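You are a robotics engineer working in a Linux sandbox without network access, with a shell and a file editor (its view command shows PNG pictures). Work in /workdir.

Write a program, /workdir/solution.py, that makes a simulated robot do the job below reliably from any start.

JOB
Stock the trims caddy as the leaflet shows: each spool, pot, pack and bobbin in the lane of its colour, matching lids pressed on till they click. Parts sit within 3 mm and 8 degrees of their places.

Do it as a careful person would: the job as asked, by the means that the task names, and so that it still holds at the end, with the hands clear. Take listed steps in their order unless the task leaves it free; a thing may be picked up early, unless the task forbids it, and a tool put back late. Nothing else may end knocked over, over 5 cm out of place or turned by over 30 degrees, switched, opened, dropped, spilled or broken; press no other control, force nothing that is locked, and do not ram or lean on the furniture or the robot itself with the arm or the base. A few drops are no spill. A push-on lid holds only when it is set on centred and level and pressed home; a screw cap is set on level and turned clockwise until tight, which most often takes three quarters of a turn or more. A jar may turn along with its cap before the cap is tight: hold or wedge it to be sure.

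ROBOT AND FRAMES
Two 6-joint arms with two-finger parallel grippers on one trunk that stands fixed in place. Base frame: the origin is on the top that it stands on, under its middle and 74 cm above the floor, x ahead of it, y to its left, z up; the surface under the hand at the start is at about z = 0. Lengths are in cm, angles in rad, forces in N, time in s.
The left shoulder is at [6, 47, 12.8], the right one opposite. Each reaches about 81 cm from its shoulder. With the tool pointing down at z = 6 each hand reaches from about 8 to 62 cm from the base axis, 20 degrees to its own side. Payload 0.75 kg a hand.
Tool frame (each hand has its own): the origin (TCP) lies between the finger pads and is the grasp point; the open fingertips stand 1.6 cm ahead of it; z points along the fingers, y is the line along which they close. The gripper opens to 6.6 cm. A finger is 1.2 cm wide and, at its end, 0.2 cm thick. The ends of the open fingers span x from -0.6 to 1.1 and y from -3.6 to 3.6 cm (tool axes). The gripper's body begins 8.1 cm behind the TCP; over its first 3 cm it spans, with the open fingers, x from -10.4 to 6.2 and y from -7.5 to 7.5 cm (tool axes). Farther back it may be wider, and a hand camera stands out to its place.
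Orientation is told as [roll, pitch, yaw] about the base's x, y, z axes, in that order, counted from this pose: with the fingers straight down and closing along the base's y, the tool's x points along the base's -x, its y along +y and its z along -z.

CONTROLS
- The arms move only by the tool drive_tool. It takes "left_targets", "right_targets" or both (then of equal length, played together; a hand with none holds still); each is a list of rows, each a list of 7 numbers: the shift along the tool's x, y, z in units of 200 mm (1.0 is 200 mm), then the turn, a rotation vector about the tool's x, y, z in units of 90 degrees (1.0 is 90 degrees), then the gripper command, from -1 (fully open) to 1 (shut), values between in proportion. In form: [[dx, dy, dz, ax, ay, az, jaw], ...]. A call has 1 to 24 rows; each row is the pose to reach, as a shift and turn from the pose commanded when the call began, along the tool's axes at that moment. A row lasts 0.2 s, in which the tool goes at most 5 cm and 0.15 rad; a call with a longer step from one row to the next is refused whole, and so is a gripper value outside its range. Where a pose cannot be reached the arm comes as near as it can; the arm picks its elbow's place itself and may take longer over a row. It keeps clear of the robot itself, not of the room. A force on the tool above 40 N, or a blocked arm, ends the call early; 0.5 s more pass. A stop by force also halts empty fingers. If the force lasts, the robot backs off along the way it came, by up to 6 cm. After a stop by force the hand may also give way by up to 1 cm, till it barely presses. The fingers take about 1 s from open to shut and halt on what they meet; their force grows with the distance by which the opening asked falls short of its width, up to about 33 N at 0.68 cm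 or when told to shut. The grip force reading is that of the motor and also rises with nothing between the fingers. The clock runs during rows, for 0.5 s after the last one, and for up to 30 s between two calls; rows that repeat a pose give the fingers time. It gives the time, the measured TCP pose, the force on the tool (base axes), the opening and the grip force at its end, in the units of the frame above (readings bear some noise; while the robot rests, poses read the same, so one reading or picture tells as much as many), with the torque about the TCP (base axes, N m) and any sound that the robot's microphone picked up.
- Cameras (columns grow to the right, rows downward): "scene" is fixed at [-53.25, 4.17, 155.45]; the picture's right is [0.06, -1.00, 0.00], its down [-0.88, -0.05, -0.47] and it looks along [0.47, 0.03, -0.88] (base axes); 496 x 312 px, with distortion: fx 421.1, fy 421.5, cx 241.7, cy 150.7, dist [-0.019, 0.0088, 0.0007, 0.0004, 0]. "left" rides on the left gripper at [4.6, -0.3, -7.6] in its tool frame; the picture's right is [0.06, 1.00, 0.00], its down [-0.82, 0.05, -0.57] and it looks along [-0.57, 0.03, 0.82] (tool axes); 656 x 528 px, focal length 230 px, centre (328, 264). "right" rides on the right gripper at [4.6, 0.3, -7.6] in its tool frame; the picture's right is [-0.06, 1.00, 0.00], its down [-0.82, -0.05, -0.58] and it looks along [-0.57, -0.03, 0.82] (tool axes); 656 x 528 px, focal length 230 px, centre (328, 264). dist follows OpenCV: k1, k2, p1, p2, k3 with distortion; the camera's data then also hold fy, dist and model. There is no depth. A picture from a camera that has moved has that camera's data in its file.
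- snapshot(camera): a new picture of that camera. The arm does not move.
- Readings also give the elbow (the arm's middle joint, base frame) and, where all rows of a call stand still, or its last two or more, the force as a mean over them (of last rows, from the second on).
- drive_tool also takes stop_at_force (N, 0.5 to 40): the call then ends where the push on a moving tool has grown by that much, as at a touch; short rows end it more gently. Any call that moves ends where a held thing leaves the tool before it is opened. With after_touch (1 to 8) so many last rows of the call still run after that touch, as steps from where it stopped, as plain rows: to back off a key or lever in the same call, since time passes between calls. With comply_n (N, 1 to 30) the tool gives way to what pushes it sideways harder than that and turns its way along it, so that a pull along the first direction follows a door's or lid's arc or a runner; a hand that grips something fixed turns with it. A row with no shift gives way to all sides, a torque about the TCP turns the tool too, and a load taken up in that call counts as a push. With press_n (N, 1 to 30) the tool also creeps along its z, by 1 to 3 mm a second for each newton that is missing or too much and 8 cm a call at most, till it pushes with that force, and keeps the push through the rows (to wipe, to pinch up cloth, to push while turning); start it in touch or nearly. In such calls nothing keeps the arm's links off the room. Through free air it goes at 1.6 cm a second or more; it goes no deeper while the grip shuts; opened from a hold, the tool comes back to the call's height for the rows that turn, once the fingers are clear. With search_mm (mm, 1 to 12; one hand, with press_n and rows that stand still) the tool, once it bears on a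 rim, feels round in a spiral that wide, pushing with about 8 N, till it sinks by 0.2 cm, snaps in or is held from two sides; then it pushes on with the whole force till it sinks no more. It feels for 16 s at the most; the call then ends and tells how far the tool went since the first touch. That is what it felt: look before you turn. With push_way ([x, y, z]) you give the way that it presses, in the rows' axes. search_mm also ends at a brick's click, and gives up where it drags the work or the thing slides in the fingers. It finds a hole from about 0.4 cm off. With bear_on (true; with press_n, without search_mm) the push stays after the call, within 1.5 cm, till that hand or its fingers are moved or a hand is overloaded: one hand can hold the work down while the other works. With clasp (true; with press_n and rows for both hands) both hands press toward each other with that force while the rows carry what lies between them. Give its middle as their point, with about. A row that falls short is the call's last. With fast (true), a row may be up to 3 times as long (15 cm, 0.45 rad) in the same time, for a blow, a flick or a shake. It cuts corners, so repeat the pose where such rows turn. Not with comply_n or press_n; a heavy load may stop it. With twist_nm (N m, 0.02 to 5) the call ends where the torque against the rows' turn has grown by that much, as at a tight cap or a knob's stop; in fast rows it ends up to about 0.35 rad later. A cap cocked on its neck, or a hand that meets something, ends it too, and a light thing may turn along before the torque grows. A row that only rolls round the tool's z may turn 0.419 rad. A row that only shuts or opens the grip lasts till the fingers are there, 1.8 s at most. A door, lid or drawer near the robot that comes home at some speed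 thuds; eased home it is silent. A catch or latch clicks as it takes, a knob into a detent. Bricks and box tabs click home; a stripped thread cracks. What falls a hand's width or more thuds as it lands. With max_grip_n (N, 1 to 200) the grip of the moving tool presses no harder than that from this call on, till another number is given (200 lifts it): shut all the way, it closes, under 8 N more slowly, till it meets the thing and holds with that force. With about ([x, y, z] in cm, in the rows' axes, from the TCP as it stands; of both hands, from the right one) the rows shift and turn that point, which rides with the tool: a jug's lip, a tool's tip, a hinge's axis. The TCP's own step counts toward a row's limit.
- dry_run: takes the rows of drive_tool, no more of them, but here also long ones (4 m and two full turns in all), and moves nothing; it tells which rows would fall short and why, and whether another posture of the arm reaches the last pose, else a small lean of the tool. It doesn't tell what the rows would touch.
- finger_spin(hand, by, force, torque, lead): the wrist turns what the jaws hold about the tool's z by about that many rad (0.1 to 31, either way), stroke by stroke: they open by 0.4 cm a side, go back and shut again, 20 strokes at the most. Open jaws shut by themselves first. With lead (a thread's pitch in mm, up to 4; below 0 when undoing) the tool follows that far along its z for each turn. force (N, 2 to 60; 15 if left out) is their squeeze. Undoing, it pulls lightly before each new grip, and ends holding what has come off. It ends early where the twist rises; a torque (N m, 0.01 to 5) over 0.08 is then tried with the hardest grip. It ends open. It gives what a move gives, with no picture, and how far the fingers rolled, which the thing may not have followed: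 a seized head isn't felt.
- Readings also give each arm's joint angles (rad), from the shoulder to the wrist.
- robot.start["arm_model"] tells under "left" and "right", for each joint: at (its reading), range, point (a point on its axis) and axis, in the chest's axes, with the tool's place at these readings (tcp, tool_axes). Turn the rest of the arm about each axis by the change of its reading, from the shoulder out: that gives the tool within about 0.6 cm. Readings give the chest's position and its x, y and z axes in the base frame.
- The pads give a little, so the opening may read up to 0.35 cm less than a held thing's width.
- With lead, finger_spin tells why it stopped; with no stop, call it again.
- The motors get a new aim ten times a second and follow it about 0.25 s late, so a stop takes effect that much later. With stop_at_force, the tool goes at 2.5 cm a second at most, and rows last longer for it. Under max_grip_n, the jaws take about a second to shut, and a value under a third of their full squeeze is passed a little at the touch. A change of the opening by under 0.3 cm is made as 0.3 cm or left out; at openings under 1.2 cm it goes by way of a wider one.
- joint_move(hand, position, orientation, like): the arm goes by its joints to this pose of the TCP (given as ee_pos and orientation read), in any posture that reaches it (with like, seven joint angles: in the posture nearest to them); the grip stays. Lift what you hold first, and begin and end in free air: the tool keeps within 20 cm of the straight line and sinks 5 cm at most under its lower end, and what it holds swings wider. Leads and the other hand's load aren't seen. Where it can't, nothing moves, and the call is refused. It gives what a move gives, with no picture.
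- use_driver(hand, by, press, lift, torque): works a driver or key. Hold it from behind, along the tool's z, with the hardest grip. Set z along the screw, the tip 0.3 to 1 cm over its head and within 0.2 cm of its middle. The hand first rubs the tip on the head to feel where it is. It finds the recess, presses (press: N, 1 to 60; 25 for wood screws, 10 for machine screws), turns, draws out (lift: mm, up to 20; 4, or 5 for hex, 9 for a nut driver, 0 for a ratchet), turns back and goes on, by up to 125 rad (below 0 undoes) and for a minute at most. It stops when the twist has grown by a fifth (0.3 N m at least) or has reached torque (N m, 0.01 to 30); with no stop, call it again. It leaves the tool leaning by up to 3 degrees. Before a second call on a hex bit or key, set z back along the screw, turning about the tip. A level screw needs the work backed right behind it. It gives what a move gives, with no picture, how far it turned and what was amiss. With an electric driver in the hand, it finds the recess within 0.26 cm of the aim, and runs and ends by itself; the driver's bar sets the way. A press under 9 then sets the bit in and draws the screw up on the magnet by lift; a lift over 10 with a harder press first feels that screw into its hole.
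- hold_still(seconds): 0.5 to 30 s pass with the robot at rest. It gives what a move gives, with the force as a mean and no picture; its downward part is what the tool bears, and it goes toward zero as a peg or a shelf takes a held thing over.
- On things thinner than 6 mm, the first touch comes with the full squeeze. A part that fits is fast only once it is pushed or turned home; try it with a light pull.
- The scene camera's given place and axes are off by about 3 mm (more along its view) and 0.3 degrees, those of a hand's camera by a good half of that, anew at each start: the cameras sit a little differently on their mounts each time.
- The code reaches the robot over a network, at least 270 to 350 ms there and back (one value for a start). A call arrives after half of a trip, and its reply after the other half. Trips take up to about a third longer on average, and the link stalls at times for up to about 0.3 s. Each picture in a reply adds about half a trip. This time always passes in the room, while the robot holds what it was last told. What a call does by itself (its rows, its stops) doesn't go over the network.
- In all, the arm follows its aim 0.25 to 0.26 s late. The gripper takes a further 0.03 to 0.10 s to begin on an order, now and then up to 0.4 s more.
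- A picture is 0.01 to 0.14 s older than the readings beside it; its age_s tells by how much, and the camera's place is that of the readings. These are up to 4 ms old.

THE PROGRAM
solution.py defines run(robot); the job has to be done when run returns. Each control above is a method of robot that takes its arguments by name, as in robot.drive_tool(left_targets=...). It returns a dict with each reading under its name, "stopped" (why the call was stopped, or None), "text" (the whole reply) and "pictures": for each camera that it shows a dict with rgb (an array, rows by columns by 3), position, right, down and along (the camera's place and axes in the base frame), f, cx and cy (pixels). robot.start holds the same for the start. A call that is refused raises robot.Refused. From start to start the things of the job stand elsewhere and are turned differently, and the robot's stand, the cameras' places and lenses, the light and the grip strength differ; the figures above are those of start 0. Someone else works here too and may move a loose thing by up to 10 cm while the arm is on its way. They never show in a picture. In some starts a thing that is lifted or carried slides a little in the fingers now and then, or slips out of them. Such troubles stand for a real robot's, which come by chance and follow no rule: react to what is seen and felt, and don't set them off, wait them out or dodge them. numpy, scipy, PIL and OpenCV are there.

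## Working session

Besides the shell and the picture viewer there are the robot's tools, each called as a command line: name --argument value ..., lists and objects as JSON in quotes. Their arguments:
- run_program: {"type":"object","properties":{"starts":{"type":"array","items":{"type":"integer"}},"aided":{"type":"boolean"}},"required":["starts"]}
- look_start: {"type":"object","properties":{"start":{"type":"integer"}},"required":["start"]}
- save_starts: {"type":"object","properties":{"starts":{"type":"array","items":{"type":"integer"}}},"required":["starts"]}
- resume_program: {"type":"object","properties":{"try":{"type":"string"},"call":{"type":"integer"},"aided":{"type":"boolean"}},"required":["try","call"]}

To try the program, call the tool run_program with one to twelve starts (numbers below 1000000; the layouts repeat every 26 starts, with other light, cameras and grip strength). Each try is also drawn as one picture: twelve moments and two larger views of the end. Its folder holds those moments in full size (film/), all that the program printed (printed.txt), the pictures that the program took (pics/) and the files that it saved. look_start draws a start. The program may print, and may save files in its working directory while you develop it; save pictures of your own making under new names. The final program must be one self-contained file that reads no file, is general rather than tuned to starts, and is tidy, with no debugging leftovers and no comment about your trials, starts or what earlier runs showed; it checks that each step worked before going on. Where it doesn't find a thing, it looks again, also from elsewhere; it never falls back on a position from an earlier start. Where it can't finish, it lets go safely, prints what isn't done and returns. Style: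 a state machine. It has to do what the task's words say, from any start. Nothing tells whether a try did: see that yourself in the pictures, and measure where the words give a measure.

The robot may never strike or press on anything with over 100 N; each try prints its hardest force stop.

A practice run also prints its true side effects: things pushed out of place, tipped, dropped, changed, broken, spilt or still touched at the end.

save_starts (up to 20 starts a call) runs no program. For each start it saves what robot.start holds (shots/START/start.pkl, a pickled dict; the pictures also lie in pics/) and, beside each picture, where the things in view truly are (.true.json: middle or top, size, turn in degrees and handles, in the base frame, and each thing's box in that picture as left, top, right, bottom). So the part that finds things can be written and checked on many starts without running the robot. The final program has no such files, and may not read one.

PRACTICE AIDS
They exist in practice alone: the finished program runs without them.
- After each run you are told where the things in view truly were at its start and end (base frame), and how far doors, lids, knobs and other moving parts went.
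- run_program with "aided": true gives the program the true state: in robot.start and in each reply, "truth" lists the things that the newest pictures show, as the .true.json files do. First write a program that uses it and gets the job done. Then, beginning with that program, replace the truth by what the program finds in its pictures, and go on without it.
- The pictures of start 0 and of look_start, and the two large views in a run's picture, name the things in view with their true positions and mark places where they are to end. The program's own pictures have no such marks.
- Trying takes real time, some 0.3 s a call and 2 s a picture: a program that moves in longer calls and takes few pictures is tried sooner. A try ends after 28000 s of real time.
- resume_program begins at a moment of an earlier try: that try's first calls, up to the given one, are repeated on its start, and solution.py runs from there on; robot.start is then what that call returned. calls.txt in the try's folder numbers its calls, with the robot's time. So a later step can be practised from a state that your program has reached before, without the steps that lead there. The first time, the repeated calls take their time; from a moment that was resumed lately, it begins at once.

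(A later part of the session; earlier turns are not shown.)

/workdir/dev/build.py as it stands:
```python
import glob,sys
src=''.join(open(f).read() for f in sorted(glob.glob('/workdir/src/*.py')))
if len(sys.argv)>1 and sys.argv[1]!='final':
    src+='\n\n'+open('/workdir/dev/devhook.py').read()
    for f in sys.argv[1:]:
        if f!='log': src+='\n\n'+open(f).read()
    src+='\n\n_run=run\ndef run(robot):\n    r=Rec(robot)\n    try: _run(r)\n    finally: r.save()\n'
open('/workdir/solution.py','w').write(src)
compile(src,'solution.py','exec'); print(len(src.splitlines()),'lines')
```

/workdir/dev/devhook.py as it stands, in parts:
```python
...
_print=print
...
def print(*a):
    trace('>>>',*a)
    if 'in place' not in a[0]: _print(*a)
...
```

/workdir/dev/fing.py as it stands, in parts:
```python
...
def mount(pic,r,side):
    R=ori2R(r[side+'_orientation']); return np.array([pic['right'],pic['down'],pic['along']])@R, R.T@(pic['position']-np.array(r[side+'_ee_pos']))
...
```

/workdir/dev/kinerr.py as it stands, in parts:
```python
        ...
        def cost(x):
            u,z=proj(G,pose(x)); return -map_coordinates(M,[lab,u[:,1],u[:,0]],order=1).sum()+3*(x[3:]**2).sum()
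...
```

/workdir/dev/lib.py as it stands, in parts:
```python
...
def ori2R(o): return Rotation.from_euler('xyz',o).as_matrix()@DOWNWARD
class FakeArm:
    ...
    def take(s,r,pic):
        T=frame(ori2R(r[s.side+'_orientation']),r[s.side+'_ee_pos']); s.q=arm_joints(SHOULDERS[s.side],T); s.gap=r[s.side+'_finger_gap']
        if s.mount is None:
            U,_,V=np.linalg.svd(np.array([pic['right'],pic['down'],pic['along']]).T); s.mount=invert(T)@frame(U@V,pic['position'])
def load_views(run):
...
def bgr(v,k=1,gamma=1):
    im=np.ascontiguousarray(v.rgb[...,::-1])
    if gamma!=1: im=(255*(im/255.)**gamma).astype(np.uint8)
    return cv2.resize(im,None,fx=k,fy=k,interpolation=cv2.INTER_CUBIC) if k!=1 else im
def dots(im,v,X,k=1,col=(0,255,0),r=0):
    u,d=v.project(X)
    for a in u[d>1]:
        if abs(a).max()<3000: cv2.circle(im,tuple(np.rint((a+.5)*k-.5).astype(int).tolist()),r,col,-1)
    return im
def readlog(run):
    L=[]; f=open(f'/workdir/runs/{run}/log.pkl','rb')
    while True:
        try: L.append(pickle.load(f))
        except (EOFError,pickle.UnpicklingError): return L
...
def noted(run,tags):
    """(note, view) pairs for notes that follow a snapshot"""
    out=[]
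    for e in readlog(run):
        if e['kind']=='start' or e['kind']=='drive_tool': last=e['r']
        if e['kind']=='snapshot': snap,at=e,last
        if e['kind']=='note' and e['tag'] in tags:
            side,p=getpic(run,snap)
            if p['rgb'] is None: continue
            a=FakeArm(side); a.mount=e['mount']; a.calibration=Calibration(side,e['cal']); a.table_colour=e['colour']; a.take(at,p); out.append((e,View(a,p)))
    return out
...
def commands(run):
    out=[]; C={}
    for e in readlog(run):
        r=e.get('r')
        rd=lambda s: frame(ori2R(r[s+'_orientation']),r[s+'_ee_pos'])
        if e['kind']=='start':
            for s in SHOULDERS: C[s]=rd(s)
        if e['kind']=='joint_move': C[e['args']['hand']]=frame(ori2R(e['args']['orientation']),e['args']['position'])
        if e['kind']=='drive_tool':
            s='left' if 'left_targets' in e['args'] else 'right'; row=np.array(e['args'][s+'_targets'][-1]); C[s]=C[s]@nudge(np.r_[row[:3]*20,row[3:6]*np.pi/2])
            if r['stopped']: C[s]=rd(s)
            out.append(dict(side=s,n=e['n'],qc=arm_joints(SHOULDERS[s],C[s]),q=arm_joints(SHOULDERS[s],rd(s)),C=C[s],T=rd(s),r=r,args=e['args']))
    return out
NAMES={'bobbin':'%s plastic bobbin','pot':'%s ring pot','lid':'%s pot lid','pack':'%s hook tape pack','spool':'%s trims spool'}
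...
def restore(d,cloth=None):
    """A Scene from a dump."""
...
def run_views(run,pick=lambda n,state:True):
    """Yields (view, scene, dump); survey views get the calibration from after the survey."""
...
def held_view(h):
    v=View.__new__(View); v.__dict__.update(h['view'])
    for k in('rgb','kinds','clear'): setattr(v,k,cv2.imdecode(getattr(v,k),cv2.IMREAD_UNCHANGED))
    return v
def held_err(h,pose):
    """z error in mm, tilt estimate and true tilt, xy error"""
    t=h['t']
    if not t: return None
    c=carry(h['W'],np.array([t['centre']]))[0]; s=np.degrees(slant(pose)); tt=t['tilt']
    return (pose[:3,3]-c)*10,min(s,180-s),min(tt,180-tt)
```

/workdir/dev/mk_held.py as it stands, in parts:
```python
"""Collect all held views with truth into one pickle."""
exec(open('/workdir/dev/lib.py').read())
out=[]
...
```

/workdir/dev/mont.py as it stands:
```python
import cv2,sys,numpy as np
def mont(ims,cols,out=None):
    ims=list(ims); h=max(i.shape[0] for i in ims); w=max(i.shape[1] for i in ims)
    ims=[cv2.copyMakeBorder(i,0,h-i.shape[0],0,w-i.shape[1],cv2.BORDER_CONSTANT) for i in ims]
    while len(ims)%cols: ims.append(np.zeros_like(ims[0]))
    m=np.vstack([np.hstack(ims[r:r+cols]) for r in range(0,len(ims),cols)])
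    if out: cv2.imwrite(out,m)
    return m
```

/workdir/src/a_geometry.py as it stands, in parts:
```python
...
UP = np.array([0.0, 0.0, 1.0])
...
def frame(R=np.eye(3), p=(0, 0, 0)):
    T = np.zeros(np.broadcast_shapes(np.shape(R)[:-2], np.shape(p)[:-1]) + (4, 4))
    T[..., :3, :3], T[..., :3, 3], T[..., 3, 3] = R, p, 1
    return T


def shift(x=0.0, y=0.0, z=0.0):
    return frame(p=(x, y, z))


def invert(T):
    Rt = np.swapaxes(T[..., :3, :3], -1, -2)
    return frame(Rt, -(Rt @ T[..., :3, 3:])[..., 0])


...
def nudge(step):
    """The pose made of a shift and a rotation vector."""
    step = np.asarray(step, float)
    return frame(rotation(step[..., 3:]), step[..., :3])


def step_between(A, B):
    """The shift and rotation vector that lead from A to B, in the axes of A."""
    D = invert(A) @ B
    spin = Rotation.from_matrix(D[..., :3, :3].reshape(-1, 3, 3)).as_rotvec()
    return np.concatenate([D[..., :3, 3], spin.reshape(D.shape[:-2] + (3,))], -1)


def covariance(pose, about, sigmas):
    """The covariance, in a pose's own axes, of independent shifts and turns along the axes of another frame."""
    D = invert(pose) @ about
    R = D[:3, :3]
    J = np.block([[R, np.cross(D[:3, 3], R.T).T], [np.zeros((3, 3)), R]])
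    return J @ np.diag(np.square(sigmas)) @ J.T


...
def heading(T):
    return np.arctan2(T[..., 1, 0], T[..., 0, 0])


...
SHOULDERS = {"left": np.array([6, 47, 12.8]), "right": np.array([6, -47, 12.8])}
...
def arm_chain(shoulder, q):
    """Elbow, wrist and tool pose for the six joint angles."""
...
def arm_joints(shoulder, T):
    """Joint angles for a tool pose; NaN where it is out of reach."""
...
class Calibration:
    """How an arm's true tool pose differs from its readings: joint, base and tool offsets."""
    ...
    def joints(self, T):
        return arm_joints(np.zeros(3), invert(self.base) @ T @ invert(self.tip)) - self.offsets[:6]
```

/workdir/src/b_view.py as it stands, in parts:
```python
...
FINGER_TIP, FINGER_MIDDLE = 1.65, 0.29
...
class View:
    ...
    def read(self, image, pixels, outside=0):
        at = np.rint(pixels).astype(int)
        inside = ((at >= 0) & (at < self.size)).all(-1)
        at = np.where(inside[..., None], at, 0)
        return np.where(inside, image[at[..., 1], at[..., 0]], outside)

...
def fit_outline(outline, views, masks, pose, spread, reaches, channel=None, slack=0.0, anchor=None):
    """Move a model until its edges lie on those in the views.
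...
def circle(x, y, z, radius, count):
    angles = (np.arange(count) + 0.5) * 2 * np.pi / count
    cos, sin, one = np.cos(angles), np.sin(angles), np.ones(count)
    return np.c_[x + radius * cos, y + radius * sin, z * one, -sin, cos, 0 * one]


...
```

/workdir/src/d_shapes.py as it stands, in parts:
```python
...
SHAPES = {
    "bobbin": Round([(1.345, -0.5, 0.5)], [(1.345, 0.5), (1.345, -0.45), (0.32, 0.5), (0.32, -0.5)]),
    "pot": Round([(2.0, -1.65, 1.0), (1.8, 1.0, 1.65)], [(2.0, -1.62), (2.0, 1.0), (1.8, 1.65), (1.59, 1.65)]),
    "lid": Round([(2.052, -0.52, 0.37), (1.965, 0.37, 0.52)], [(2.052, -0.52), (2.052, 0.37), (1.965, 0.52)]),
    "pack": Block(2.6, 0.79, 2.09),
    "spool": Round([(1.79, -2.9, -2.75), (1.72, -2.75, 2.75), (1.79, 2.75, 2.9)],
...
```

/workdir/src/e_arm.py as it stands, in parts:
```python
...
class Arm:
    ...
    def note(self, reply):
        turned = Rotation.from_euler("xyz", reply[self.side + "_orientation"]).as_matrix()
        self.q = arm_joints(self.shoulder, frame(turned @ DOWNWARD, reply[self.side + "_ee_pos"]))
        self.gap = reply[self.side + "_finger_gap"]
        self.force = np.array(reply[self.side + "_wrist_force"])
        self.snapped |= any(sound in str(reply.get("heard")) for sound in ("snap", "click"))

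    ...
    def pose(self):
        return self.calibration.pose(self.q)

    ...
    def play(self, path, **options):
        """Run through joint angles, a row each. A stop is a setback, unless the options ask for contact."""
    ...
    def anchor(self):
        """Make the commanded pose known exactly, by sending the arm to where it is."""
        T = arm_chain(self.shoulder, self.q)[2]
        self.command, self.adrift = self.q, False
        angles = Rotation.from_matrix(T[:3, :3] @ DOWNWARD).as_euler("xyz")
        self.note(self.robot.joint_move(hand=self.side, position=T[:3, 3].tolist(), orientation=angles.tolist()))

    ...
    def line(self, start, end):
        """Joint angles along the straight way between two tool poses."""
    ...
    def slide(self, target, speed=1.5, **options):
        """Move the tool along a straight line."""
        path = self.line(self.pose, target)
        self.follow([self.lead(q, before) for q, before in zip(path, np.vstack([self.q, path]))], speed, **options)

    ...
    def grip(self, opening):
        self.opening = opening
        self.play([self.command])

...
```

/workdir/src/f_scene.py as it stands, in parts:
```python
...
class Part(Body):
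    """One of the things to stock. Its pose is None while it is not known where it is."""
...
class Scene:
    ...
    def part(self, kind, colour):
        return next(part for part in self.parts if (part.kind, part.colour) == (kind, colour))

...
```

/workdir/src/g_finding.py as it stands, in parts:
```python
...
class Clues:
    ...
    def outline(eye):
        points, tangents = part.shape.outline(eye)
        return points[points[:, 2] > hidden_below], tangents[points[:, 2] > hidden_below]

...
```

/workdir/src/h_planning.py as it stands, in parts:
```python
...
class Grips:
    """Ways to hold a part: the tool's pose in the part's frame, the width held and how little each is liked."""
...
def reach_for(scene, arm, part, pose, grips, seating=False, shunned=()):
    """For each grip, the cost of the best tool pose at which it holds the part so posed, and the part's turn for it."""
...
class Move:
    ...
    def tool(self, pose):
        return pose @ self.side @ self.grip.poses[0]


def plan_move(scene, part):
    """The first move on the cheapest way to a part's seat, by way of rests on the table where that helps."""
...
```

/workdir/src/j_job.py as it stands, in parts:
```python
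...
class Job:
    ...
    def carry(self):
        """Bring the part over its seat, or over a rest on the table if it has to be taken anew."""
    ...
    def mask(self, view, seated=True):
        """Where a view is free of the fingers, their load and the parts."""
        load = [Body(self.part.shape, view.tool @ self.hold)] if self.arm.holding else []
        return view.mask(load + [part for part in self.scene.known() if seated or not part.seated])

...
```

```bash
cd /workdir; cat >> dev/lib.py <<'E'
def jac(sh,q):
    T=arm_chain(sh,q)[2]; J=np.zeros((6,6))
    for i in range(6):
        d=np.zeros(6); d[i]=1e-5; T2=arm_chain(sh,q+d)[2]; s=step_between(T,T2)/1e-5
        J[:3,i]=T[:3,:3]@s[:3]/100; J[3:,i]=T[:3,:3]@s[3:]
    return J
E
cat > /tmp/a.py <<'E'
exec(open('/workdir/dev/lib.py').read())
X=[];Y=[];R=[]
runs=[r for r in sorted(os.listdir('runs')) if r[:3] in('014','017','013','016','015')]
for ri,run in enumerate(runs):
    C={}; ok={}
    for e in readlog(run):
        r=e.get('r'); rd=lambda s: frame(ori2R(r[s+'_orientation']),r[s+'_ee_pos'])
        if e['kind']=='joint_move': s=e['args']['hand']; C[s]=frame(ori2R(e['args']['orientation']),e['args']['position']); ok[s]=True
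        if e['kind']=='drive_tool':
            s='left' if 'left_targets' in e['args'] else 'right'
            if s not in C: continue
            row=np.array(e['args'][s+'_targets'][-1]); C[s]=C[s]@nudge(np.r_[row[:3]*20,row[3:6]*np.pi/2])
            if r['stopped'] or 'press_n' in e['args']: ok[s]=False
            if ok[s] and r[s+'_wrist_force'][2]>9:
                q=arm_joints(SHOULDERS[s],rd(s)); W=np.r_[r[s+'_wrist_force'],r[s+'_wrist_torque']]
                X.append(q-arm_joints(SHOULDERS[s],C[s])); Y.append(jac(SHOULDERS[s],q).T@W); R.append((ri,W[2]))
X=np.array(X);Y=np.array(Y);R=np.array(R); print(len(X),R[:,1].max())
im=np.full((600,1200,3),255,np.uint8)
for i in range(6):
    k,b=np.polyfit(X[:,i],Y[:,i],1); print(i,k,b,np.std(Y[:,i]-k*X[:,i]-b),(X[:,i]@Y[:,i])/(X[:,i]@X[:,i]))
    sx=abs(X[:,i]).max(); sy=abs(Y[:,i]).max(); ox,oy=200+400*(i%3),150+300*(i//3)
    cv2.line(im,(ox-190,oy),(ox+190,oy),(0,0,0)); cv2.line(im,(ox,oy-140),(ox,oy+140),(0,0,0)); cv2.putText(im,'j%d %.3f rad %.1f Nm'%(i,sx,sy),(ox-190,oy-130),0,.5,(0,0,0))
    for x,y,r in zip(X[:,i],Y[:,i],R[:,0]): cv2.circle(im,(int(ox+190*x/sx),int(oy-140*y/sy)),2,[int(r*97%256),int(r*53%200),int(255-r*31%256)],-1)
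cv2.imwrite('v/a.png',im)
E
python /tmp/a.py
```

```text
107 24.9
0 58.98003665526452 0.014065747653411167 0.3629975676889896 58.64912213215816
1 125.01862658937335 -5.494592082664032 1.544426498000767 391.7140658735581
2 42.02919685689111 -3.1570806876477837 1.2833676472482385 111.30466340015542
3 30.861037272442104 -0.015733789769864632 0.2546998920247893 30.52921753526596
4 79.65733832063624 -0.2468875247137462 0.627879954513135 60.61347871444586
5 6.173178890465311 0.003663459633675977 0.04766721086076214 6.113157338522798
```

View /workdir/v/a.png

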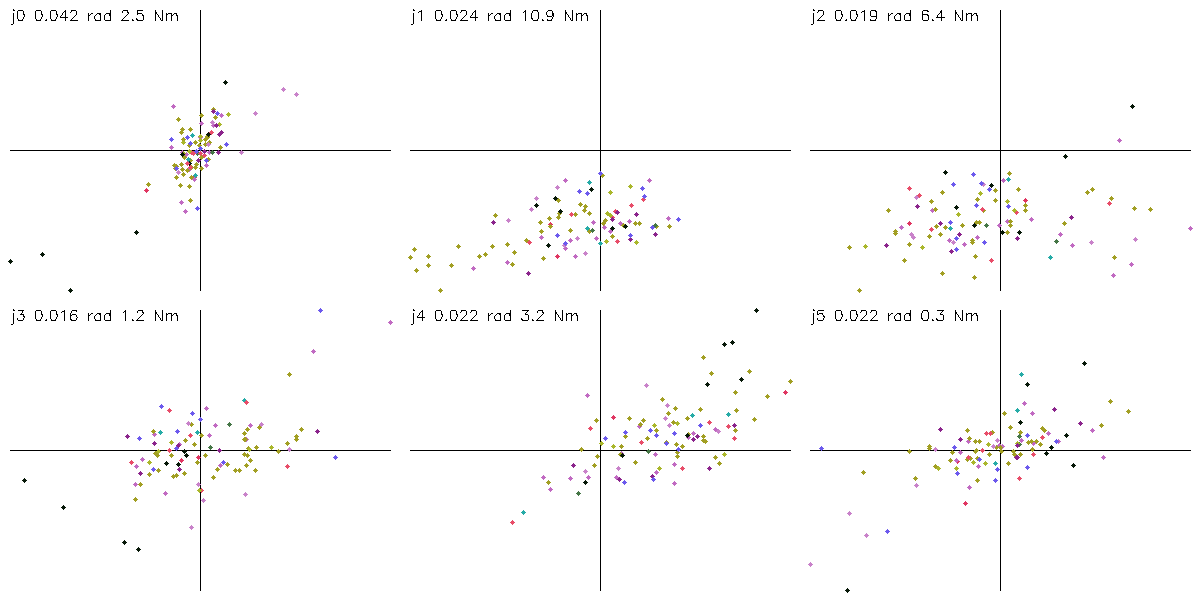

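```bash
cd /workdir; awk '/approach black pack/{f=1} f&&/approach pink pack/{exit} f' runs/017_start29/trace.txt | cut -c1-140 | tail -32; cat > /tmp/a.py <<'E'
exec(open('/workdir/dev/lib.py').read())
ims=[]
for v,sc,d in run_views('017_start29',lambda n,s:395<=n<=406):
    print(v.n); ims.append(bgr(v,1,.7)[60:420,130:530])
cv2.imwrite('/workdir/v/a.png',np.hstack(ims))
E
python /tmp/a.py
```

```text
[374 705s] set_down  
      slide #376 z 1.88 [-0.7 -0.4  0.3] [ 0.4 -0.7  2. ] gap 4.82
[379 716s] choose  true at [12.2, 15.9, 0.8]|90
[379 716s] approach black pack true at [12.2, 15.9, 0.8]|90
   plan left cost 4.7 lean 52 grip [0.   1.03 1.85] 38 rest None
   Caddy #381 0.47/169 [-1.1 -0.5 -0.4 -0.   0.2  0.1]
   track #381 0.95/161 [-2.  -3.1 -6.   0.9  0.  -0.1]
   track #383 0.94/307 [ 0.3  0.6  0.7  0.7  0.  -0. ]
[383 724s] grasp  
      slide #385 z 1.57 [-3.9  0.5  1.7] [-6.7  2.5 12.6] gap 6.58
      slide #386 z 1.57 [-4.1  0.5  1.7] [-11.4   3.9  20.1] gap 6.61
      slide #387 z 1.57 [-4.1  0.2  1.7] [-7.3 15.2 20.4] gap 6.55
   held #391 0.88/112 [ 0.1 -0.2  0.6 -3.5  0.5  0.1] true at [13.2, 15.7, 6.0]|90
[391 737s] carry  
   held #393 0.76/111 [ 0.   0.1  1.1 -0.3  0.2  0.1] true seat [-0.6  0.2  7.8]|5
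   Caddy #393 0.73/362 [ 1.  -0.2  0.3 -0.   0.1 -0.1]
[393 742s] insert  
   held #395 0.75/110 [ 0.  -0.  -0.3 -0.   0.2 -0.1] true seat [-0.   0.4  4.2]|4
   Caddy #395 0.70/384 [ 0.6 -0.   0.9  0.  -0.1  0.1]
      slide #396 z 9.09 [ 0.6  0.2 -2.5] [ 5.3 -4.7 -0.9] gap 4.79
      slide #397 z 8.44 [-0.4  1.6 -3.7] [-4.4  4.6 -1.7] gap 4.79
      slide #398 z 7.79 [ 2.3 -0.9  1.3] [-3.6  4.2 -0.2] gap 4.79
      slide #399 z 6.99 [-0.3  0.4  1. ] [0.9 0.2 0.7] gap 4.79
      slide #400 z 6.07 [0.  0.2 9.2] [ 2.4  1.4 17.4] gap 4.79
   held #401 0.76/110 [-0.1  0.  -0.4 -0.   0.1 -0. ] true seat [-0.1  0.3  1.4]|4
   Caddy #401 0.72/365 [-0.3  0.   0.4  0.1 -0.  -0.1]
   BIAS pack left tool mm [0.1 0.7 0. ] z 8.3 tilt 0.1
[401 755s] release  true seat [-0.1  0.3  1.4]|4
   Caddy #405 0.69/524 [-0.3  0.1  0.5  0.1 -0.  -0. ]
   seated? black pack #405 0.54/114 [ 0.2 -0.9 -0.2  0.8  0.3  2.3] true seat [-0.1 -1.5  0.1]|100
>>> black pack: in place
[405 761s] choose  true seat [-0.1 -1.5  0.1]|100
395
401
405
```

View /workdir/v/a.png

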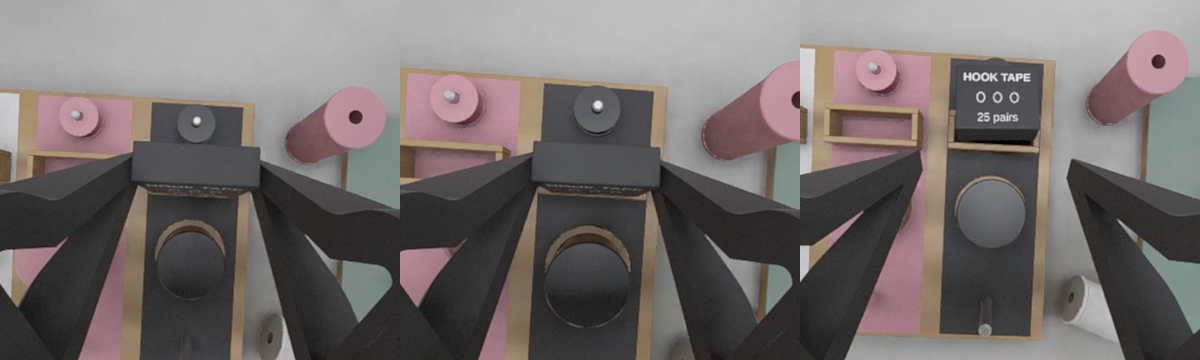

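```bash
cd /workdir; cat > /tmp/a.py <<'E'
exec(open('/workdir/dev/lib.py').read())
ims=[]
for v,sc,d in run_views('017_start29',lambda n,s:n in(383,391,395,401)):
    t=v.truth[NAMES['pack']%'black']; print(v.n,t,v.truth.get('trims caddy'))
    P=v.tool@d['hold'] if v.n>383 else v.part.pose; print(' est',P[:3,3],'caddy',sc.caddy.pose[:3,3],np.degrees(heading(sc.caddy.pose)),'tool',v.tool[:3,3],'eye',v.eye,'mount',v.arm.mount[:3,3], 'hold',d['hold'][:3,3])
    k=3; im=bgr(v,k,.6); E,_=v.part.shape.outline(carry(invert(P),v.eye[None])[0]); dots(im,v,carry(P,E),k,(0,255,0),1)
    C=sc.caddy.pose; E,_=sc.caddy.outline(carry(invert(C),v.eye[None])[0]); dots(im,v,carry(C,E),k,(0,255,255),1)
    ims.append(im[100*k:300*k,220*k:440*k])
cv2.imwrite('/workdir/v/a.png',np.vstack([np.hstack(ims[:2]),np.hstack(ims[2:])]))
E
python /tmp/a.py
```

```text
383 {'name': 'black hook tape pack', 'centre': [12.2, 15.9, 0.8], 'size': [5.2, 1.6, 4.2], 'yaw': -90.0, 'tilt': 90, 'foot_top_z': [0.0, 1.6]} {'name': 'trims caddy', 'centre': [32.1, -1.9, 2.9], 'size': [25.0, 21.0, 5.8], 'yaw': -91.0, 'tilt': 0, 'foot_top_z': [0.0, 5.8]}
 est [12.52 16.15  0.48] caddy [31.76 -1.48  1.8 ] -90.51532015937227 tool [ 7.75 16.01  3.91] eye [-1.33 15.84  4.87] mount [ 4.8  -0.17 -7.76] hold [-0.81 -0.12  1.24]
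391 {'name': 'black hook tape pack', 'centre': [13.2, 15.7, 6.0], 'size': [5.2, 1.6, 4.2], 'yaw': -89.0, 'tilt': 90, 'foot_top_z': [5.1, 6.8]} {'name': 'trims caddy', 'centre': [32.1, -1.9, 2.9], 'size': [25.0, 21.0, 5.8], 'yaw': -91.0, 'tilt': 0, 'foot_top_z': [0.0, 5.8]}
 est [13.5  15.84  5.7 ] caddy [31.76 -1.48  1.8 ] -90.51532015937227 tool [11.27 15.82  6.92] eye [ 2.21 15.57  8.03] mount [ 4.8  -0.17 -7.76] hold [-0.44 -0.    2.51]
395 {'name': 'black hook tape pack', 'centre': [28.0, 6.4, 8.1], 'size': [5.2, 1.6, 4.2], 'yaw': -90.0, 'tilt': 4, 'foot_top_z': [5.9, 10.2]} {'name': 'trims caddy', 'centre': [32.1, -1.9, 2.9], 'size': [25.0, 21.0, 5.8], 'yaw': -91.0, 'tilt': 0, 'foot_top_z': [0.0, 5.8]}
 est [27.35  6.62  7.69] caddy [31.74 -1.58  1.8 ] -90.64993784950902 tool [28.42  6.66  9.84] eye [28.85  6.62 18.96] mount [ 4.8  -0.17 -7.76] hold [-0.33 -0.02  2.38]
401 {'name': 'black hook tape pack', 'centre': [27.9, 6.5, 5.3], 'size': [5.2, 1.6, 4.2], 'yaw': -90.0, 'tilt': 4, 'foot_top_z': [3.1, 7.4]} {'name': 'trims caddy', 'centre': [32.1, -1.9, 2.9], 'size': [25.0, 21.0, 5.8], 'yaw': -91.0, 'tilt': 0, 'foot_top_z': [0.0, 5.8]}
 est [27.22  6.7   4.79] caddy [31.74 -1.64  1.8 ] -90.51381184461344 tool [28.27  6.75  6.99] eye [28.63  6.72 16.11] mount [ 4.8  -0.17 -7.76] hold [-0.35 -0.02  2.41]
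```

View /workdir/v/a.png

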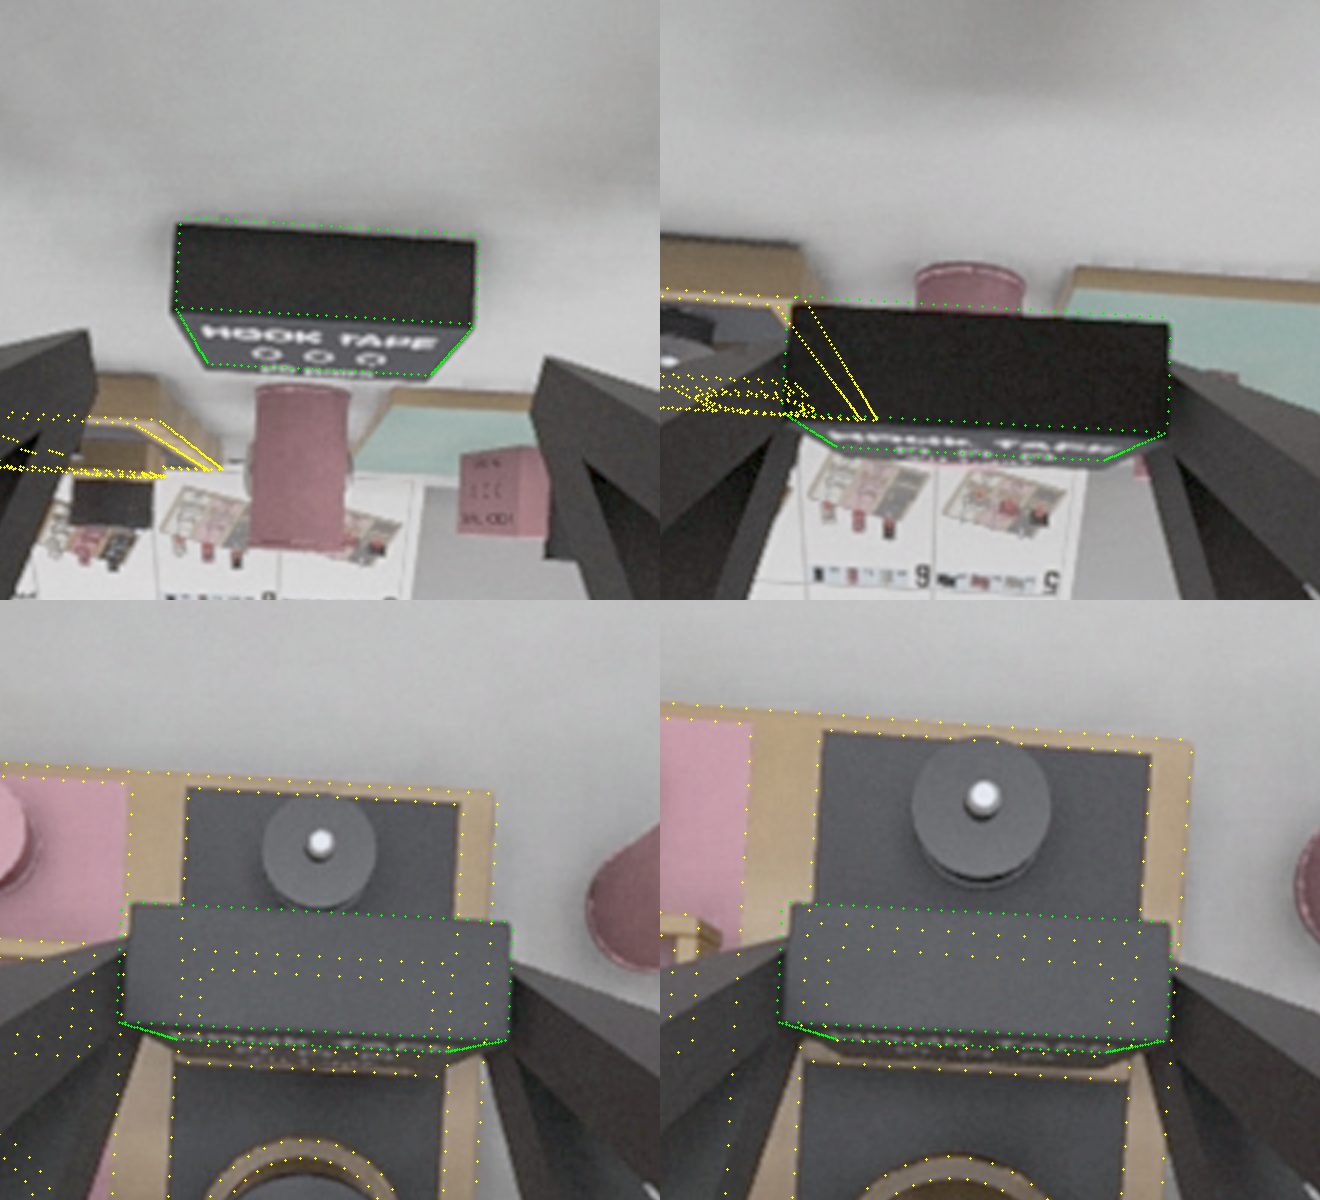

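```bash
cd /workdir; cat > /tmp/a.py <<'E'
exec(open('/workdir/dev/lib.py').read())
H=pickle.load(open('/workdir/dev/held.pkl','rb'))
from collections import defaultdict
G=defaultdict(list)
for h in H:
    if h['state'] in('carry','insert') and h['t']: G[h['run'],h['grasp']].append(h)
R=defaultdict(list)
for k,hs in G.items():
    h=hs[min(1,len(hs)-1)]; v=held_view(h); sh=SHAPES[h['kind']]; anchor=v.tool@h['hold']; masks=[v.mask()]
    g=anchor[:3,:3].T@v.tool[:3,1]; res=[]
    if held_err(h,anchor)[2]>3.5 and h['kind']=='pack': continue
    full=2*sh.half[np.argmax(abs(g))] if h['kind']=='pack' else 2*sh.half[0]
    for sq in(-.1,0,.1,.2,.3,.4):
        S=np.eye(3)-sq/full*np.outer(g,g)
        def outline(eye):
            p,t=sh.outline(eye); return p@S,t
        f=fit_outline(outline,[v],masks,anchor,covariance(anchor,v.tool@shift(.29,0,1.2),(.3,.1,.3,.02,.03,.02)),(7,5,3,2,2),anchor=anchor)
        res.append((f.support,held_err(h,f.pose)[0][2]))
    R[h['kind']+('E' if h['kind']=='pack' and v.gap>3 else '')].append((h['run'][-2:],full-v.gap,np.array(res)))
for kind,rs in R.items():
    print(kind)
    if 'pack' in kind:
        for r in rs: print('  ',r[0],'%.2f'%r[1],r[2][:,0],r[2][:,1].round(1))
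    else: print('  short %.2f'%np.mean([r[1] for r in rs]),np.mean([r[2][:,0] for r in rs],0),np.mean([r[2][:,1] for r in rs],0).round(1),np.std([r[2][:,1] for r in rs],0).round(1))
E
python /tmp/a.py
```

```text
bobbin
  short 0.23 [0.77 0.77 0.74 0.67 0.61 0.55] [-1.5 -0.8  0.1  0.6  0.9  1.1] [1.1 1.  1.1 1.2 1.1 1. ]
pot
  short 0.16 [0.64 0.65 0.6  0.51 0.44 0.42] [-1.9 -0.8 -0.   0.4  0.7  0.3] [1.3 1.3 1.4 1.4 1.5 1.6]
lid
  short 0.15 [0.67 0.71 0.67 0.58 0.49 0.44] [-0.5  0.3  1.1  2.1  2.9  3.3] [1.  1.  1.1 1.1 1.3 1.5]
pack
   t2 0.13 [0.57 0.68 0.63 0.49 0.43 0.41] [0.2 0.2 2.7 2.6 2.6 2.5]
   t2 0.13 [0.56 0.66 0.67 0.52 0.5  0.49] [1.3 0.5 1.4 3.5 1.2 1.3]
   t2 0.13 [0.7  0.76 0.67 0.53 0.49 0.3 ] [-1.8  0.3  1.8  3.8  0.7  0.7]
   13 0.14 [0.45 0.57 0.61 0.45 0.4  0.38] [-0.6  0.6  0.9  2.4  0.8  0.8]
   13 0.14 [0.55 0.59 0.6  0.44 0.41 0.33] [1.5 1.6 1.5 1.7 1.7 1.7]
   26 0.13 [0.67 0.79 0.78 0.74 0.77 0.7 ] [-0.8 -0.9 -0.7 -0.7 -0.8 -0.8]
   27 0.14 [0.69 0.79 0.73 0.59 0.61 0.32] [-3.1 -1.8 -0.8  0.8  2.5 -1.1]
   29 0.21 [0.52 0.59 0.64 0.65 0.52 0.5 ] [-4.4 -3.3 -0.5 -0.1 -0.3 -0.4]
   29 0.32 [0.69 0.75 0.74 0.68 0.39 0.64] [-19.  -14.8 -10.1 -12.3 -11.9 -12. ]
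   33 0.14 [0.48 0.66 0.76 0.65 0.48 0.45] [-1.5 -2.1 -0.9  1.1 -1.  -1. ]
   33 0.14 [0.62 0.66 0.76 0.5  0.5  0.48] [-1.9 -1.6 -0.4  1.2 -0.5 -0.5]
   35 0.14 [0.54 0.57 0.6  0.45 0.42 0.41] [-3.6 -1.9 -0.3  3.3  3.1 -0.5]
   35 0.14 [0.46 0.5  0.55 0.46 0.45 0.43] [-1.  -0.9 -0.9 -0.9 -0.9 -0.9]
   35 0.14 [0.61 0.7  0.6  0.44 0.43 0.38] [-2.8 -0.7  1.1 -0.3 -0.4 -0.4]
   37 0.12 [0.43 0.55 0.67 0.53 0.45 0.45] [-0.8 -0.1 -0.   1.1 -0.  -0. ]
   37 0.15 [0.53 0.73 0.65 0.52 0.49 0.46] [-2.6 -1.5 -0.2  1.5 -1.  -1. ]
   41 0.14 [0.63 0.68 0.64 0.57 0.47 0.45] [-3.8 -1.8 -0.7  1.9 -1.  -1. ]
   41 0.14 [0.57 0.64 0.69 0.5  0.48 0.42] [-2.5 -2.  -1.3  0.  -1.2 -1.4]
   41 0.14 [0.68 0.72 0.63 0.53 0.47 0.46] [-8.  -2.5 -0.8  0.9 -1.5 -1.5]
spool
  short 0.25 [0.72 0.74 0.67 0.58 0.51 0.43] [-1.2 -0.3  0.6  1.3  1.7  1.5] [0.8 0.8 0.9 1.1 1.4 1.2]
packE
   13 0.24 [0.65 0.64 0.7  0.73 0.68 0.59] [-2.8 -1.4  0.   1.5  3.   4.6]
   26 0.30 [0.64 0.71 0.8  0.83 0.79 0.66] [-2.  -2.5 -1.8 -1.2 -0.4  2.1]
   26 0.28 [0.72 0.75 0.82 0.88 0.88 0.84] [-5.5 -4.7 -3.7 -2.2 -0.7  0.8]
   27 0.25 [0.7  0.78 0.81 0.8  0.78 0.69] [-5.  -3.1 -1.6 -0.1  1.2  2.7]
   35 0.13 [0.72 0.79 0.74 0.72 0.73 0.73] [-0.5 -0.6 -0.5 -0.5 -0.5 -0.5]
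   37 0.24 [0.67 0.67 0.71 0.72 0.69 0.62] [-3.3 -2.8 -1.7 -0.3  0.9  2.2]
   41 0.18 [0.62 0.34 0.33 0.31 0.57 0.52] [1.6 4.5 5.3 6.1 1.4 1.4]
   43 0.23 [0.76 0.77 0.75 0.76 0.74 0.76] [-2.4 -2.4 -2.2 -2.4 -2.3 -2.4]
   43 0.23 [0.8  0.82 0.82 0.82 0.82 0.82] [-2.3 -2.2 -2.1 -2.  -2.2 -2.2]
   43 0.23 [0.69 0.71 0.81 0.85 0.82 0.71] [-5.1 -3.9 -2.4 -1.1  0.1  1.3]
```

```bash
cd /workdir; grep "approach\|plan \|set_down" runs/017_start33/trace.txt | grep -v "set_down" | cut -c1-120 | paste - - | sed 's/true at//; s/array//; s/  */ /g' | cut -c1-200 | head -32;  grep "approach\|plan " runs/017_start26/trace.txt | cut -c1-120 | paste - - | sed 's/true at//; s/array//; s/  */ /g' | grep "white pot"; grep -m1 -A3 "Caddy" runs/017_start33/trace.txt | head -2
```

```text
[65 138s] approach black bobbin [24.8, -29.7, 1.0]|26	 plan right cost 1.9 lean 15 grip [0.51 0. 1.33] 10 rest (([14., -6., 0.]), 0)
[83 188s] approach black bobbin [14.0, -6.1, 0.5]|0	 plan right cost 2.5 lean 10 grip [0.06 0. 1.43] 10 rest (([14., 14., 0.]), 0)
[100 219s] approach black bobbin [13.9, 13.8, 0.5]|0	 plan right cost 12.3 lean 30 grip [-0.4 0. 1.37] 30 rest None
[125 262s] approach pink bobbin [26.9, -7.7, 1.3]|0	 plan right cost 4.4 lean 10 grip [0.51 0. 1.33] 10 rest None
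[149 306s] approach white bobbin [12.3, -18.7, 0.5]|0	 plan right cost 1.7 lean 21 grip [0.29 0. 1.4 ] 0 rest None
[187 384s] approach black pot [48.4, -24.7, 2.5]|0	 plan right cost 0.0 lean 0 grip [0.29 0. 1.7 ] 0 rest (([16., -6., 2.]), 0)
[205 419s] approach black pot [15.8, -6.3, 1.7]|0	 plan right cost 0.2 lean 20 grip [-0.17 0. 1.72] 20 rest (([14., 16., 2.]), 0)
[222 450s] approach black pot [13.9, 15.7, 1.7]|0	 plan right cost 0.3 lean 20 grip [-0.17 0. 1.72] 20 rest (([ 30., -12., 2.]), 0)
[239 481s] approach black pot [29.8, -12.4, 2.5]|0	 plan right cost 0.0 lean 0 grip [0.29 0. 1.7 ] 0 rest (([14., 6., 2.]), 0)
[257 514s] approach black pot [14.0, 5.8, 1.7]|0	 plan right cost 0.0 lean 0 grip [0.29 0. 1.7 ] 0 rest (([ 30., -12., 2.]), 0)
[274 545s] approach black pot [29.8, -12.3, 2.5]|0	 plan right cost 0.0 lean 0 grip [0.29 0. 1.7 ] 0 rest (([16., -6., 2.]), 0)
[291 575s] approach pink pot [44.5, -7.9, 2.5]|0	 plan right cost 1.1 lean 20 grip [-0.17 0. 1.72] 20 rest None
[308 605s] approach pink pot [43.8, -16.5, 2.5]|0	 plan right cost 1.2 lean 20 grip [-0.17 0. 1.72] 20 rest None
[332 645s] approach white pot [37.4, -25.5, 2.5]|0	 plan right cost 0.3 lean 10 grip [0.06 0. 1.73] 10 rest None
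[356 688s] approach black pot [15.8, -6.2, 1.7]|0	 plan left cost 0.1 lean 0 grip [0.29 0. 1.7 ] 0 rest None
[381 736s] approach black lid [34.4, -18.6, 1.3]|0	 plan right cost 1.3 lean 0 grip [0.29 0. 1.4 ] 0 rest (([16., -6., 1.]), 0)
[399 772s] approach black lid [15.8, -6.1, 0.5]|0	 plan right cost 2.4 lean 10 grip [0.06 0. 1.43] 10 rest (([14., 14., 1.]), 0)
[416 804s] approach black lid [14.0, 13.7, 0.5]|0	 plan right cost 1.8 lean 10 grip [0.06 0. 1.43] 10 rest (([ 30., -12., 1.]), 0)
[434 837s] approach black lid [29.8, -12.3, 1.3]|0	 plan right cost 1.3 lean 0 grip [0.29 0. 1.4 ] 0 rest (([14., 6., 1.]), 0)
[451 868s] approach black lid [14.0, 5.8, 0.5]|0	 plan right cost 1.3 lean 0 grip [0.29 0. 1.4 ] 0 rest (([ 30., -12., 1.]), 0)
[468 899s] approach black lid [29.7, -12.3, 1.3]|0	 plan right cost 1.3 lean 0 grip [0.29 0. 1.4 ] 0 rest (([14., 6., 1.]), 0)
[487 933s] approach pink lid [21.6, -15.7, 1.2]|21	 plan right cost 1.1 lean 6 grip [-0.17 0. 1.42] 20 rest None
[521 995s] approach white lid [37.3, -8.3, 1.3]|0	 plan right cost 0.2 lean 10 grip [0.06 0. 1.43] 10 rest None
[562 1066s] approach black lid [13.9, 5.8, 0.5]|0	 plan left cost 0.0 lean 0 grip [0.29 0. 1.4 ] 0 rest None
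[598 1130s] approach black pack [43.7, 26.1, 2.1]|0	 plan left cost 0.2 lean 0 grip [0.29 0. 2.3 ] 0 rest None
[631 1187s] approach pink pack [27.3, 35.7, 2.9]|0	 plan left cost 0.1 lean 0 grip [0.29 0. 2.3 ] 0 rest None
[655 1228s] approach white pack [27.0, 48.2, 2.9]|0	 plan left cost 0.4 lean 10 grip [0.51 0. 2.23] 10 rest None
[680 1274s] approach black spool [41.2, 45.5, 3.7]|0	 plan left cost 0.0 lean 0 grip [0.29 0. 3. ] 0 rest None
[711 1330s] approach pink spool [36.9, 26.1, 2.9]|0	 plan left cost 0.0 lean 0 grip [0.29 0. 3. ] 0 rest None
[736 1372s] approach white spool [53.8, 44.9, 1.7]|90	 plan left cost 2.9 lean 30 grip [1.27 0. 2.1 ] 60 rest (([34., 44., 4.]), 0)
[755 1412s] approach white spool [34.3, 43.6, 3.7]|180	 plan left cost 0.2 lean 10 grip [0.06 0. 3.03] 10 rest None
[203 404s] approach white pot [38.9, -20.3, 2.5]|0	 plan right cost 1.3 lean 20 grip [-0.17 0. 1.72] 20 rest None
[222 440s] approach white pot [41.6, -4.1, 1.7]|0	 plan right cost 1.2 lean 20 grip [-0.17 0. 1.72] 20 rest None
[239 469s] approach white pot [39.6, -14.2, 2.5]|0	 plan right cost 1.3 lean 20 grip [-0.17 0. 1.72] 20 rest None
[256 497s] approach white pot [41.6, -4.0, 1.7]|0	 plan right cost 1.2 lean 20 grip [-0.17 0. 1.72] 20 rest None
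   Caddy #8 0.79/696 [ -1.8   4.8 -17.    3.6  -4.5  -0.6]
   Caddy #10 0.75/772 [-2.3 -8.7 -1.4 -0.7  1.1  0.5]
```

```bash
cd /workdir; cat > /tmp/a.py <<'E'
exec(open('/workdir/dev/lib.py').read())
for run,ns in(('017_start26',(203,222,239,256)),('017_start33',(291,308))):
  L=readlog(run); cloth=next(e['cloth'] for e in L if e.get('tag')=='cloth')
  for n in ns:
    d0=next(e for e in L if e.get('tag')=='state' and e['state']=='approach' and e['n']>=n)
    d=next(e for e in L if e.get('tag')=='state' and e['state']=='carry' and e['n']>=n)
    sc=restore(d0,cloth); p=sc.parts[d0['part']]; m=plan_move(sc,p)
    sc=restore(d,cloth); p=sc.parts[d['part']]; arm=sc.arms[d['arm']=='left']
    for hold in(invert(m.grip.poses[0]),d['hold']):
        g=Grips(invert(hold)[None],m.grip.widths,np.zeros(1)); c,T=reach_for(sc,arm,p,sc.caddy.pose@p.seat,g,True)
        tool=T[0]@g.poses[0]; print(n,m.cost.round(1),c,arm.calibration.joints(tool),arm.calibration.joints(shift(z=7.5)@tool),step_between(invert(m.grip.poses[0]),hold))
E
python /tmp/a.py
```

```text
203 1.3 [1.26] [ 1.13  0.92  0.73 -0.02  1.17  0.18] [ 1.13  0.97  0.38 -0.02  1.46  0.17] [0. 0. 0. 0. 0. 0.]
203 1.3 [inf] [1.21  nan  nan  nan  nan  nan] [1.21  nan  nan  nan  nan  nan] [ 0.16 -0.01  0.31  0.   -0.02 -0.  ]
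222 1.2 [1.25] [ 1.13  0.92  0.73 -0.03  1.16  0.18] [ 1.13  0.97  0.38 -0.02  1.46  0.17] [0. 0. 0. 0. 0. 0.]
222 1.2 [inf] [1.21  nan  nan  nan  nan  nan] [1.21  nan  nan  nan  nan  nan] [ 0.02 -0.01  0.13  0.   -0.02 -0.  ]
239 1.3 [1.25] [ 1.13  0.92  0.73 -0.03  1.16  0.18] [ 1.13  0.97  0.38 -0.02  1.46  0.17] [0. 0. 0. 0. 0. 0.]
239 1.3 [inf] [1.21  nan  nan  nan  nan  nan] [1.21  nan  nan  nan  nan  nan] [-0.1  -0.01 -0.04 -0.   -0.01 -0.  ]
256 1.2 [1.25] [ 1.13  0.92  0.73 -0.02  1.16  0.18] [ 1.13  0.97  0.38 -0.02  1.46  0.17] [0. 0. 0. 0. 0. 0.]
256 1.2 [1.29] [ 1.13  0.86  0.87 -0.03  1.03  0.19] [ 1.13  0.84  0.64 -0.03  1.26  0.18] [-0.15 -0.01 -0.02 -0.01  0.06 -0.  ]
291 1.1 [1.16] [ 1.12  0.92  0.76 -0.12  1.15  0.12] [ 1.12  0.95  0.45 -0.11  1.43  0.11] [0. 0. 0. 0. 0. 0.]
291 1.1 [inf] [1.15  nan  nan  nan  nan  nan] [1.16  nan  nan  nan  nan  nan] [-0.14 -0.01 -0.06 -0.   -0.01  0.  ]
308 1.2 [1.16] [ 1.12  0.92  0.76 -0.12  1.15  0.12] [ 1.12  0.95  0.45 -0.11  1.43  0.11] [0. 0. 0. 0. 0. 0.]
308 1.2 [1.49] [ 1.12  0.94  0.71 -0.11  1.18  0.12] [ 1.12  1.01  0.33 -0.11  1.5   0.11] [-0.04 -0.02  0.08 -0.   -0.02 -0.  ]
```

```bash
cd /workdir; cp -r src bak/src_v2; cat > dev/x6.py <<'E'
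def jac(sh,q):
    T=arm_chain(sh,q)[2]; J=np.zeros((6,6))
    for i in range(6):
        d=np.zeros(6); d[i]=1e-5; T2=arm_chain(sh,q+d)[2]; s=step_between(T,T2)/1e-5
        J[:3,i]=T[:3,:3]@s[:3]/100; J[3:,i]=T[:3,:3]@s[3:]
    return J
def run(robot):
    f=open('/workdir/runs/017_start26/log.pkl','rb')
    while True:
        e=pickle.load(f)
        if e.get('tag')=='state' and e['state']=='press': break
    a=Arm.__new__(Arm); a.robot=robot; a.side='right'; a.shoulder=SHOULDERS['right']; a.calibration=Calibration('right',e['arms']['right'][0]); a.opening=0; a.snapped=False; a.sag=np.zeros(6); a.note(robot.start)
    _print('start',a.pose[:3,3],a.force); a.anchor(); _print('anchored',a.pose[:3,3],a.force)
    K=np.array([60,200,100,70,100,10.])
    def ramp_up(forces):
        q0=a.q; c0=a.command; J=jac(a.shoulder,q0); P=a.pose
        for F in forces:
            try: a.play(np.linspace(a.command,c0+J[:3].T@(-F*UP)/K,4)[1:])
            except Setback as s: _print(s); return
            W=np.r_[a.force,robot.last['right_wrist_torque']]
            _print(F,step_between(P,a.pose)*_mm,a.force,'d',((a.q-a.command)*1000).round(0),'tau',jac(a.shoulder,a.q).T@W,a.snapped)
        a.play(np.linspace(a.command,c0,4)[1:]); _print('back',step_between(P,a.pose)*_mm,a.force)
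    lid=e['caddy']@Part('lid','black').seat
    ramp_up((6,12,18))
    a.grip(5.4); _print('open',a.pose[:3,3],a.force); a.slide(a.pose@shift(z=-3)); 
    R=a.pose[:3,:3]; top=lid[:3,3]+.7*UP
    T=frame(R,top-R@(FINGER_MIDDLE,0,FINGER_TIP)); a.slide(shift(z=1.5)@T); a.grip(0); robot.snapshot(camera='right'); a.slide(shift(z=-.1)@T,.3); _print('touch',(a.pose-T)[:3,3],a.force)
    ramp_up((6,12,18,23,27,31,35))
    a.slide(shift(z=4)@T); robot.snapshot(camera='right')
E
python dev/build.py log dev/x6.py
```

```text
2028 lines
```

resume_program --try "017_start26" --call 314 --aided true

```text
start 26: the program ran to its end; ended at 622 s after 16 calls; force stops 1, the hardest at 40 N; side effects: none; picture: runs/018_start26/film.png
truly, at the start (base frame, cm): trims caddy middle [25.2, 10.7, 2.9], turned -3.0 degrees; black trims spool middle [42.2, 37.6, 3.7], turned 85.0 degrees; black ring pot middle [41.6, -27.8, 2.5], turned 97.0 degrees; black hook tape pack middle [18.3, 29.8, 2.9], turned 25.0 degrees; black plastic bobbin middle [6.4, -22.8, 0.5], turned -129.0 degrees; pink trims spool middle [32.6, 29.6, 3.7], turned 175.0 degrees; pink ring pot middle [39.2, -8.0, 2.1], turned -69.0 degrees; pink hook tape pack middle [23.7, 49.9, 2.9], turned 160.0 degrees; pink plastic bobbin middle [45.0, -18.8, 0.9], turned 78.0 degrees; white trims spool middle [34.9, 48.8, 3.7], turned 110.0 degrees; white ring pot middle [38.9, -20.2, 2.5], turned 88.0 degrees; white hook tape pack middle [18.8, 40.7, 2.9], turned -140.0 degrees; white plastic bobbin middle [20.1, -28.7, 1.3], turned 114.0 degrees; black pot lid middle [30.5, -20.0, 1.3], turned 88.0 degrees; pink pot lid middle [26.9, -27.8, 1.3], turned 102.0 degrees; white pot lid middle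 [30.7, -12.8, 1.3], turned 88.0 degrees
truly, at the end (base frame, cm): trims caddy middle [25.2, 10.7, 2.9], turned -3.0 degrees; black trims spool middle [42.2, 37.6, 3.7], turned 85.0 degrees; black ring pot middle [17.1, 11.8, 3.5], turned 153.0 degrees; black hook tape pack middle [18.3, 29.8, 2.9], turned 25.0 degrees; black plastic bobbin middle [16.6, 2.7, 2.3], turned -131.0 degrees; pink trims spool middle [32.6, 29.6, 3.7], turned 175.0 degrees; pink ring pot middle [25.2, 11.5, 3.5], turned -70.0 degrees; pink hook tape pack middle [23.7, 49.9, 2.9], turned 160.0 degrees; pink plastic bobbin middle [24.7, 2.2, 2.3], turned 153.0 degrees; white trims spool middle [34.9, 48.8, 3.7], turned 110.0 degrees; white ring pot middle [33.4, 11.0, 3.5], turned 102.0 degrees; white hook tape pack middle [18.8, 40.7, 2.9], turned -140.0 degrees; black pot lid middle [17.1, 11.8, 4.9], turned 131.0 degrees; pink pot lid middle [26.9, -27.8, 1.3], turned 102.0 degrees; white pot lid middle [30.7, -12.8, 1.3], turned 88.0 degrees; spool board middle [30.5, 39.5, 0.4], turned -90.0 degrees
start [17.41 12.01  6.41] [-0.2 -0.2  7.3]
anchored [17.4  12.01  6.41] [ 0.2 -2.2  7. ]
6 [ 0.28 -0.2   0.34  0.01 -0.06  0.05] [ 1.5  6.7 18.8] d [ -0. -19. -16.   1.  -6.   1.] tau [ -0.11 -11.55  -7.9    0.14  -2.03  -0.02] False
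12 [ 1.22 -0.32  1.26 -0.08 -0.06  0.15] [ 3.4  8.4 29. ] d [ -1. -40. -28.   4. -15.   1.] tau [ -1.02 -17.82 -11.93  -0.07  -2.94  -0.03] True
18 [ 2.97 -0.26  3.    0.04  0.23  0.2 ] [ 1.8  8.2 34.6] d [ -1. -58. -42.   2. -19.   3.] tau [ -0.16 -21.26 -13.86   0.31  -3.21   0.02] True
back [ 2.86  0.12  2.42 -0.09  0.4   0.16] [-1.  -6.9  2.9]
open [17.43 11.73  5.8 ] [-0.1 -0.6  1.7]
touch [ 0.02  0.12 -0.08] [1.1 2.4 6.1]
6 [ 0.19 -0.11 -0.04  0.09  0.01 -0.17] [-0.8 -2.5 12. ] d [ -2. -14.  -9.   1.  -8.   1.] tau [ 0.17 -7.1  -3.52  0.19  0.04  0.02] True
12 [ 0.37 -0.22 -0.08  0.19  0.12 -0.23] [ 1.4  6.  24.5] d [ -1. -31. -31.  -1.  -7.   1.] tau [ -0.12 -15.01  -9.43   0.15  -2.    -0.03] True
stopped in row 3 (right hand): the force on the tool passed its limit at 40 N (the readings are from after the stop)
```

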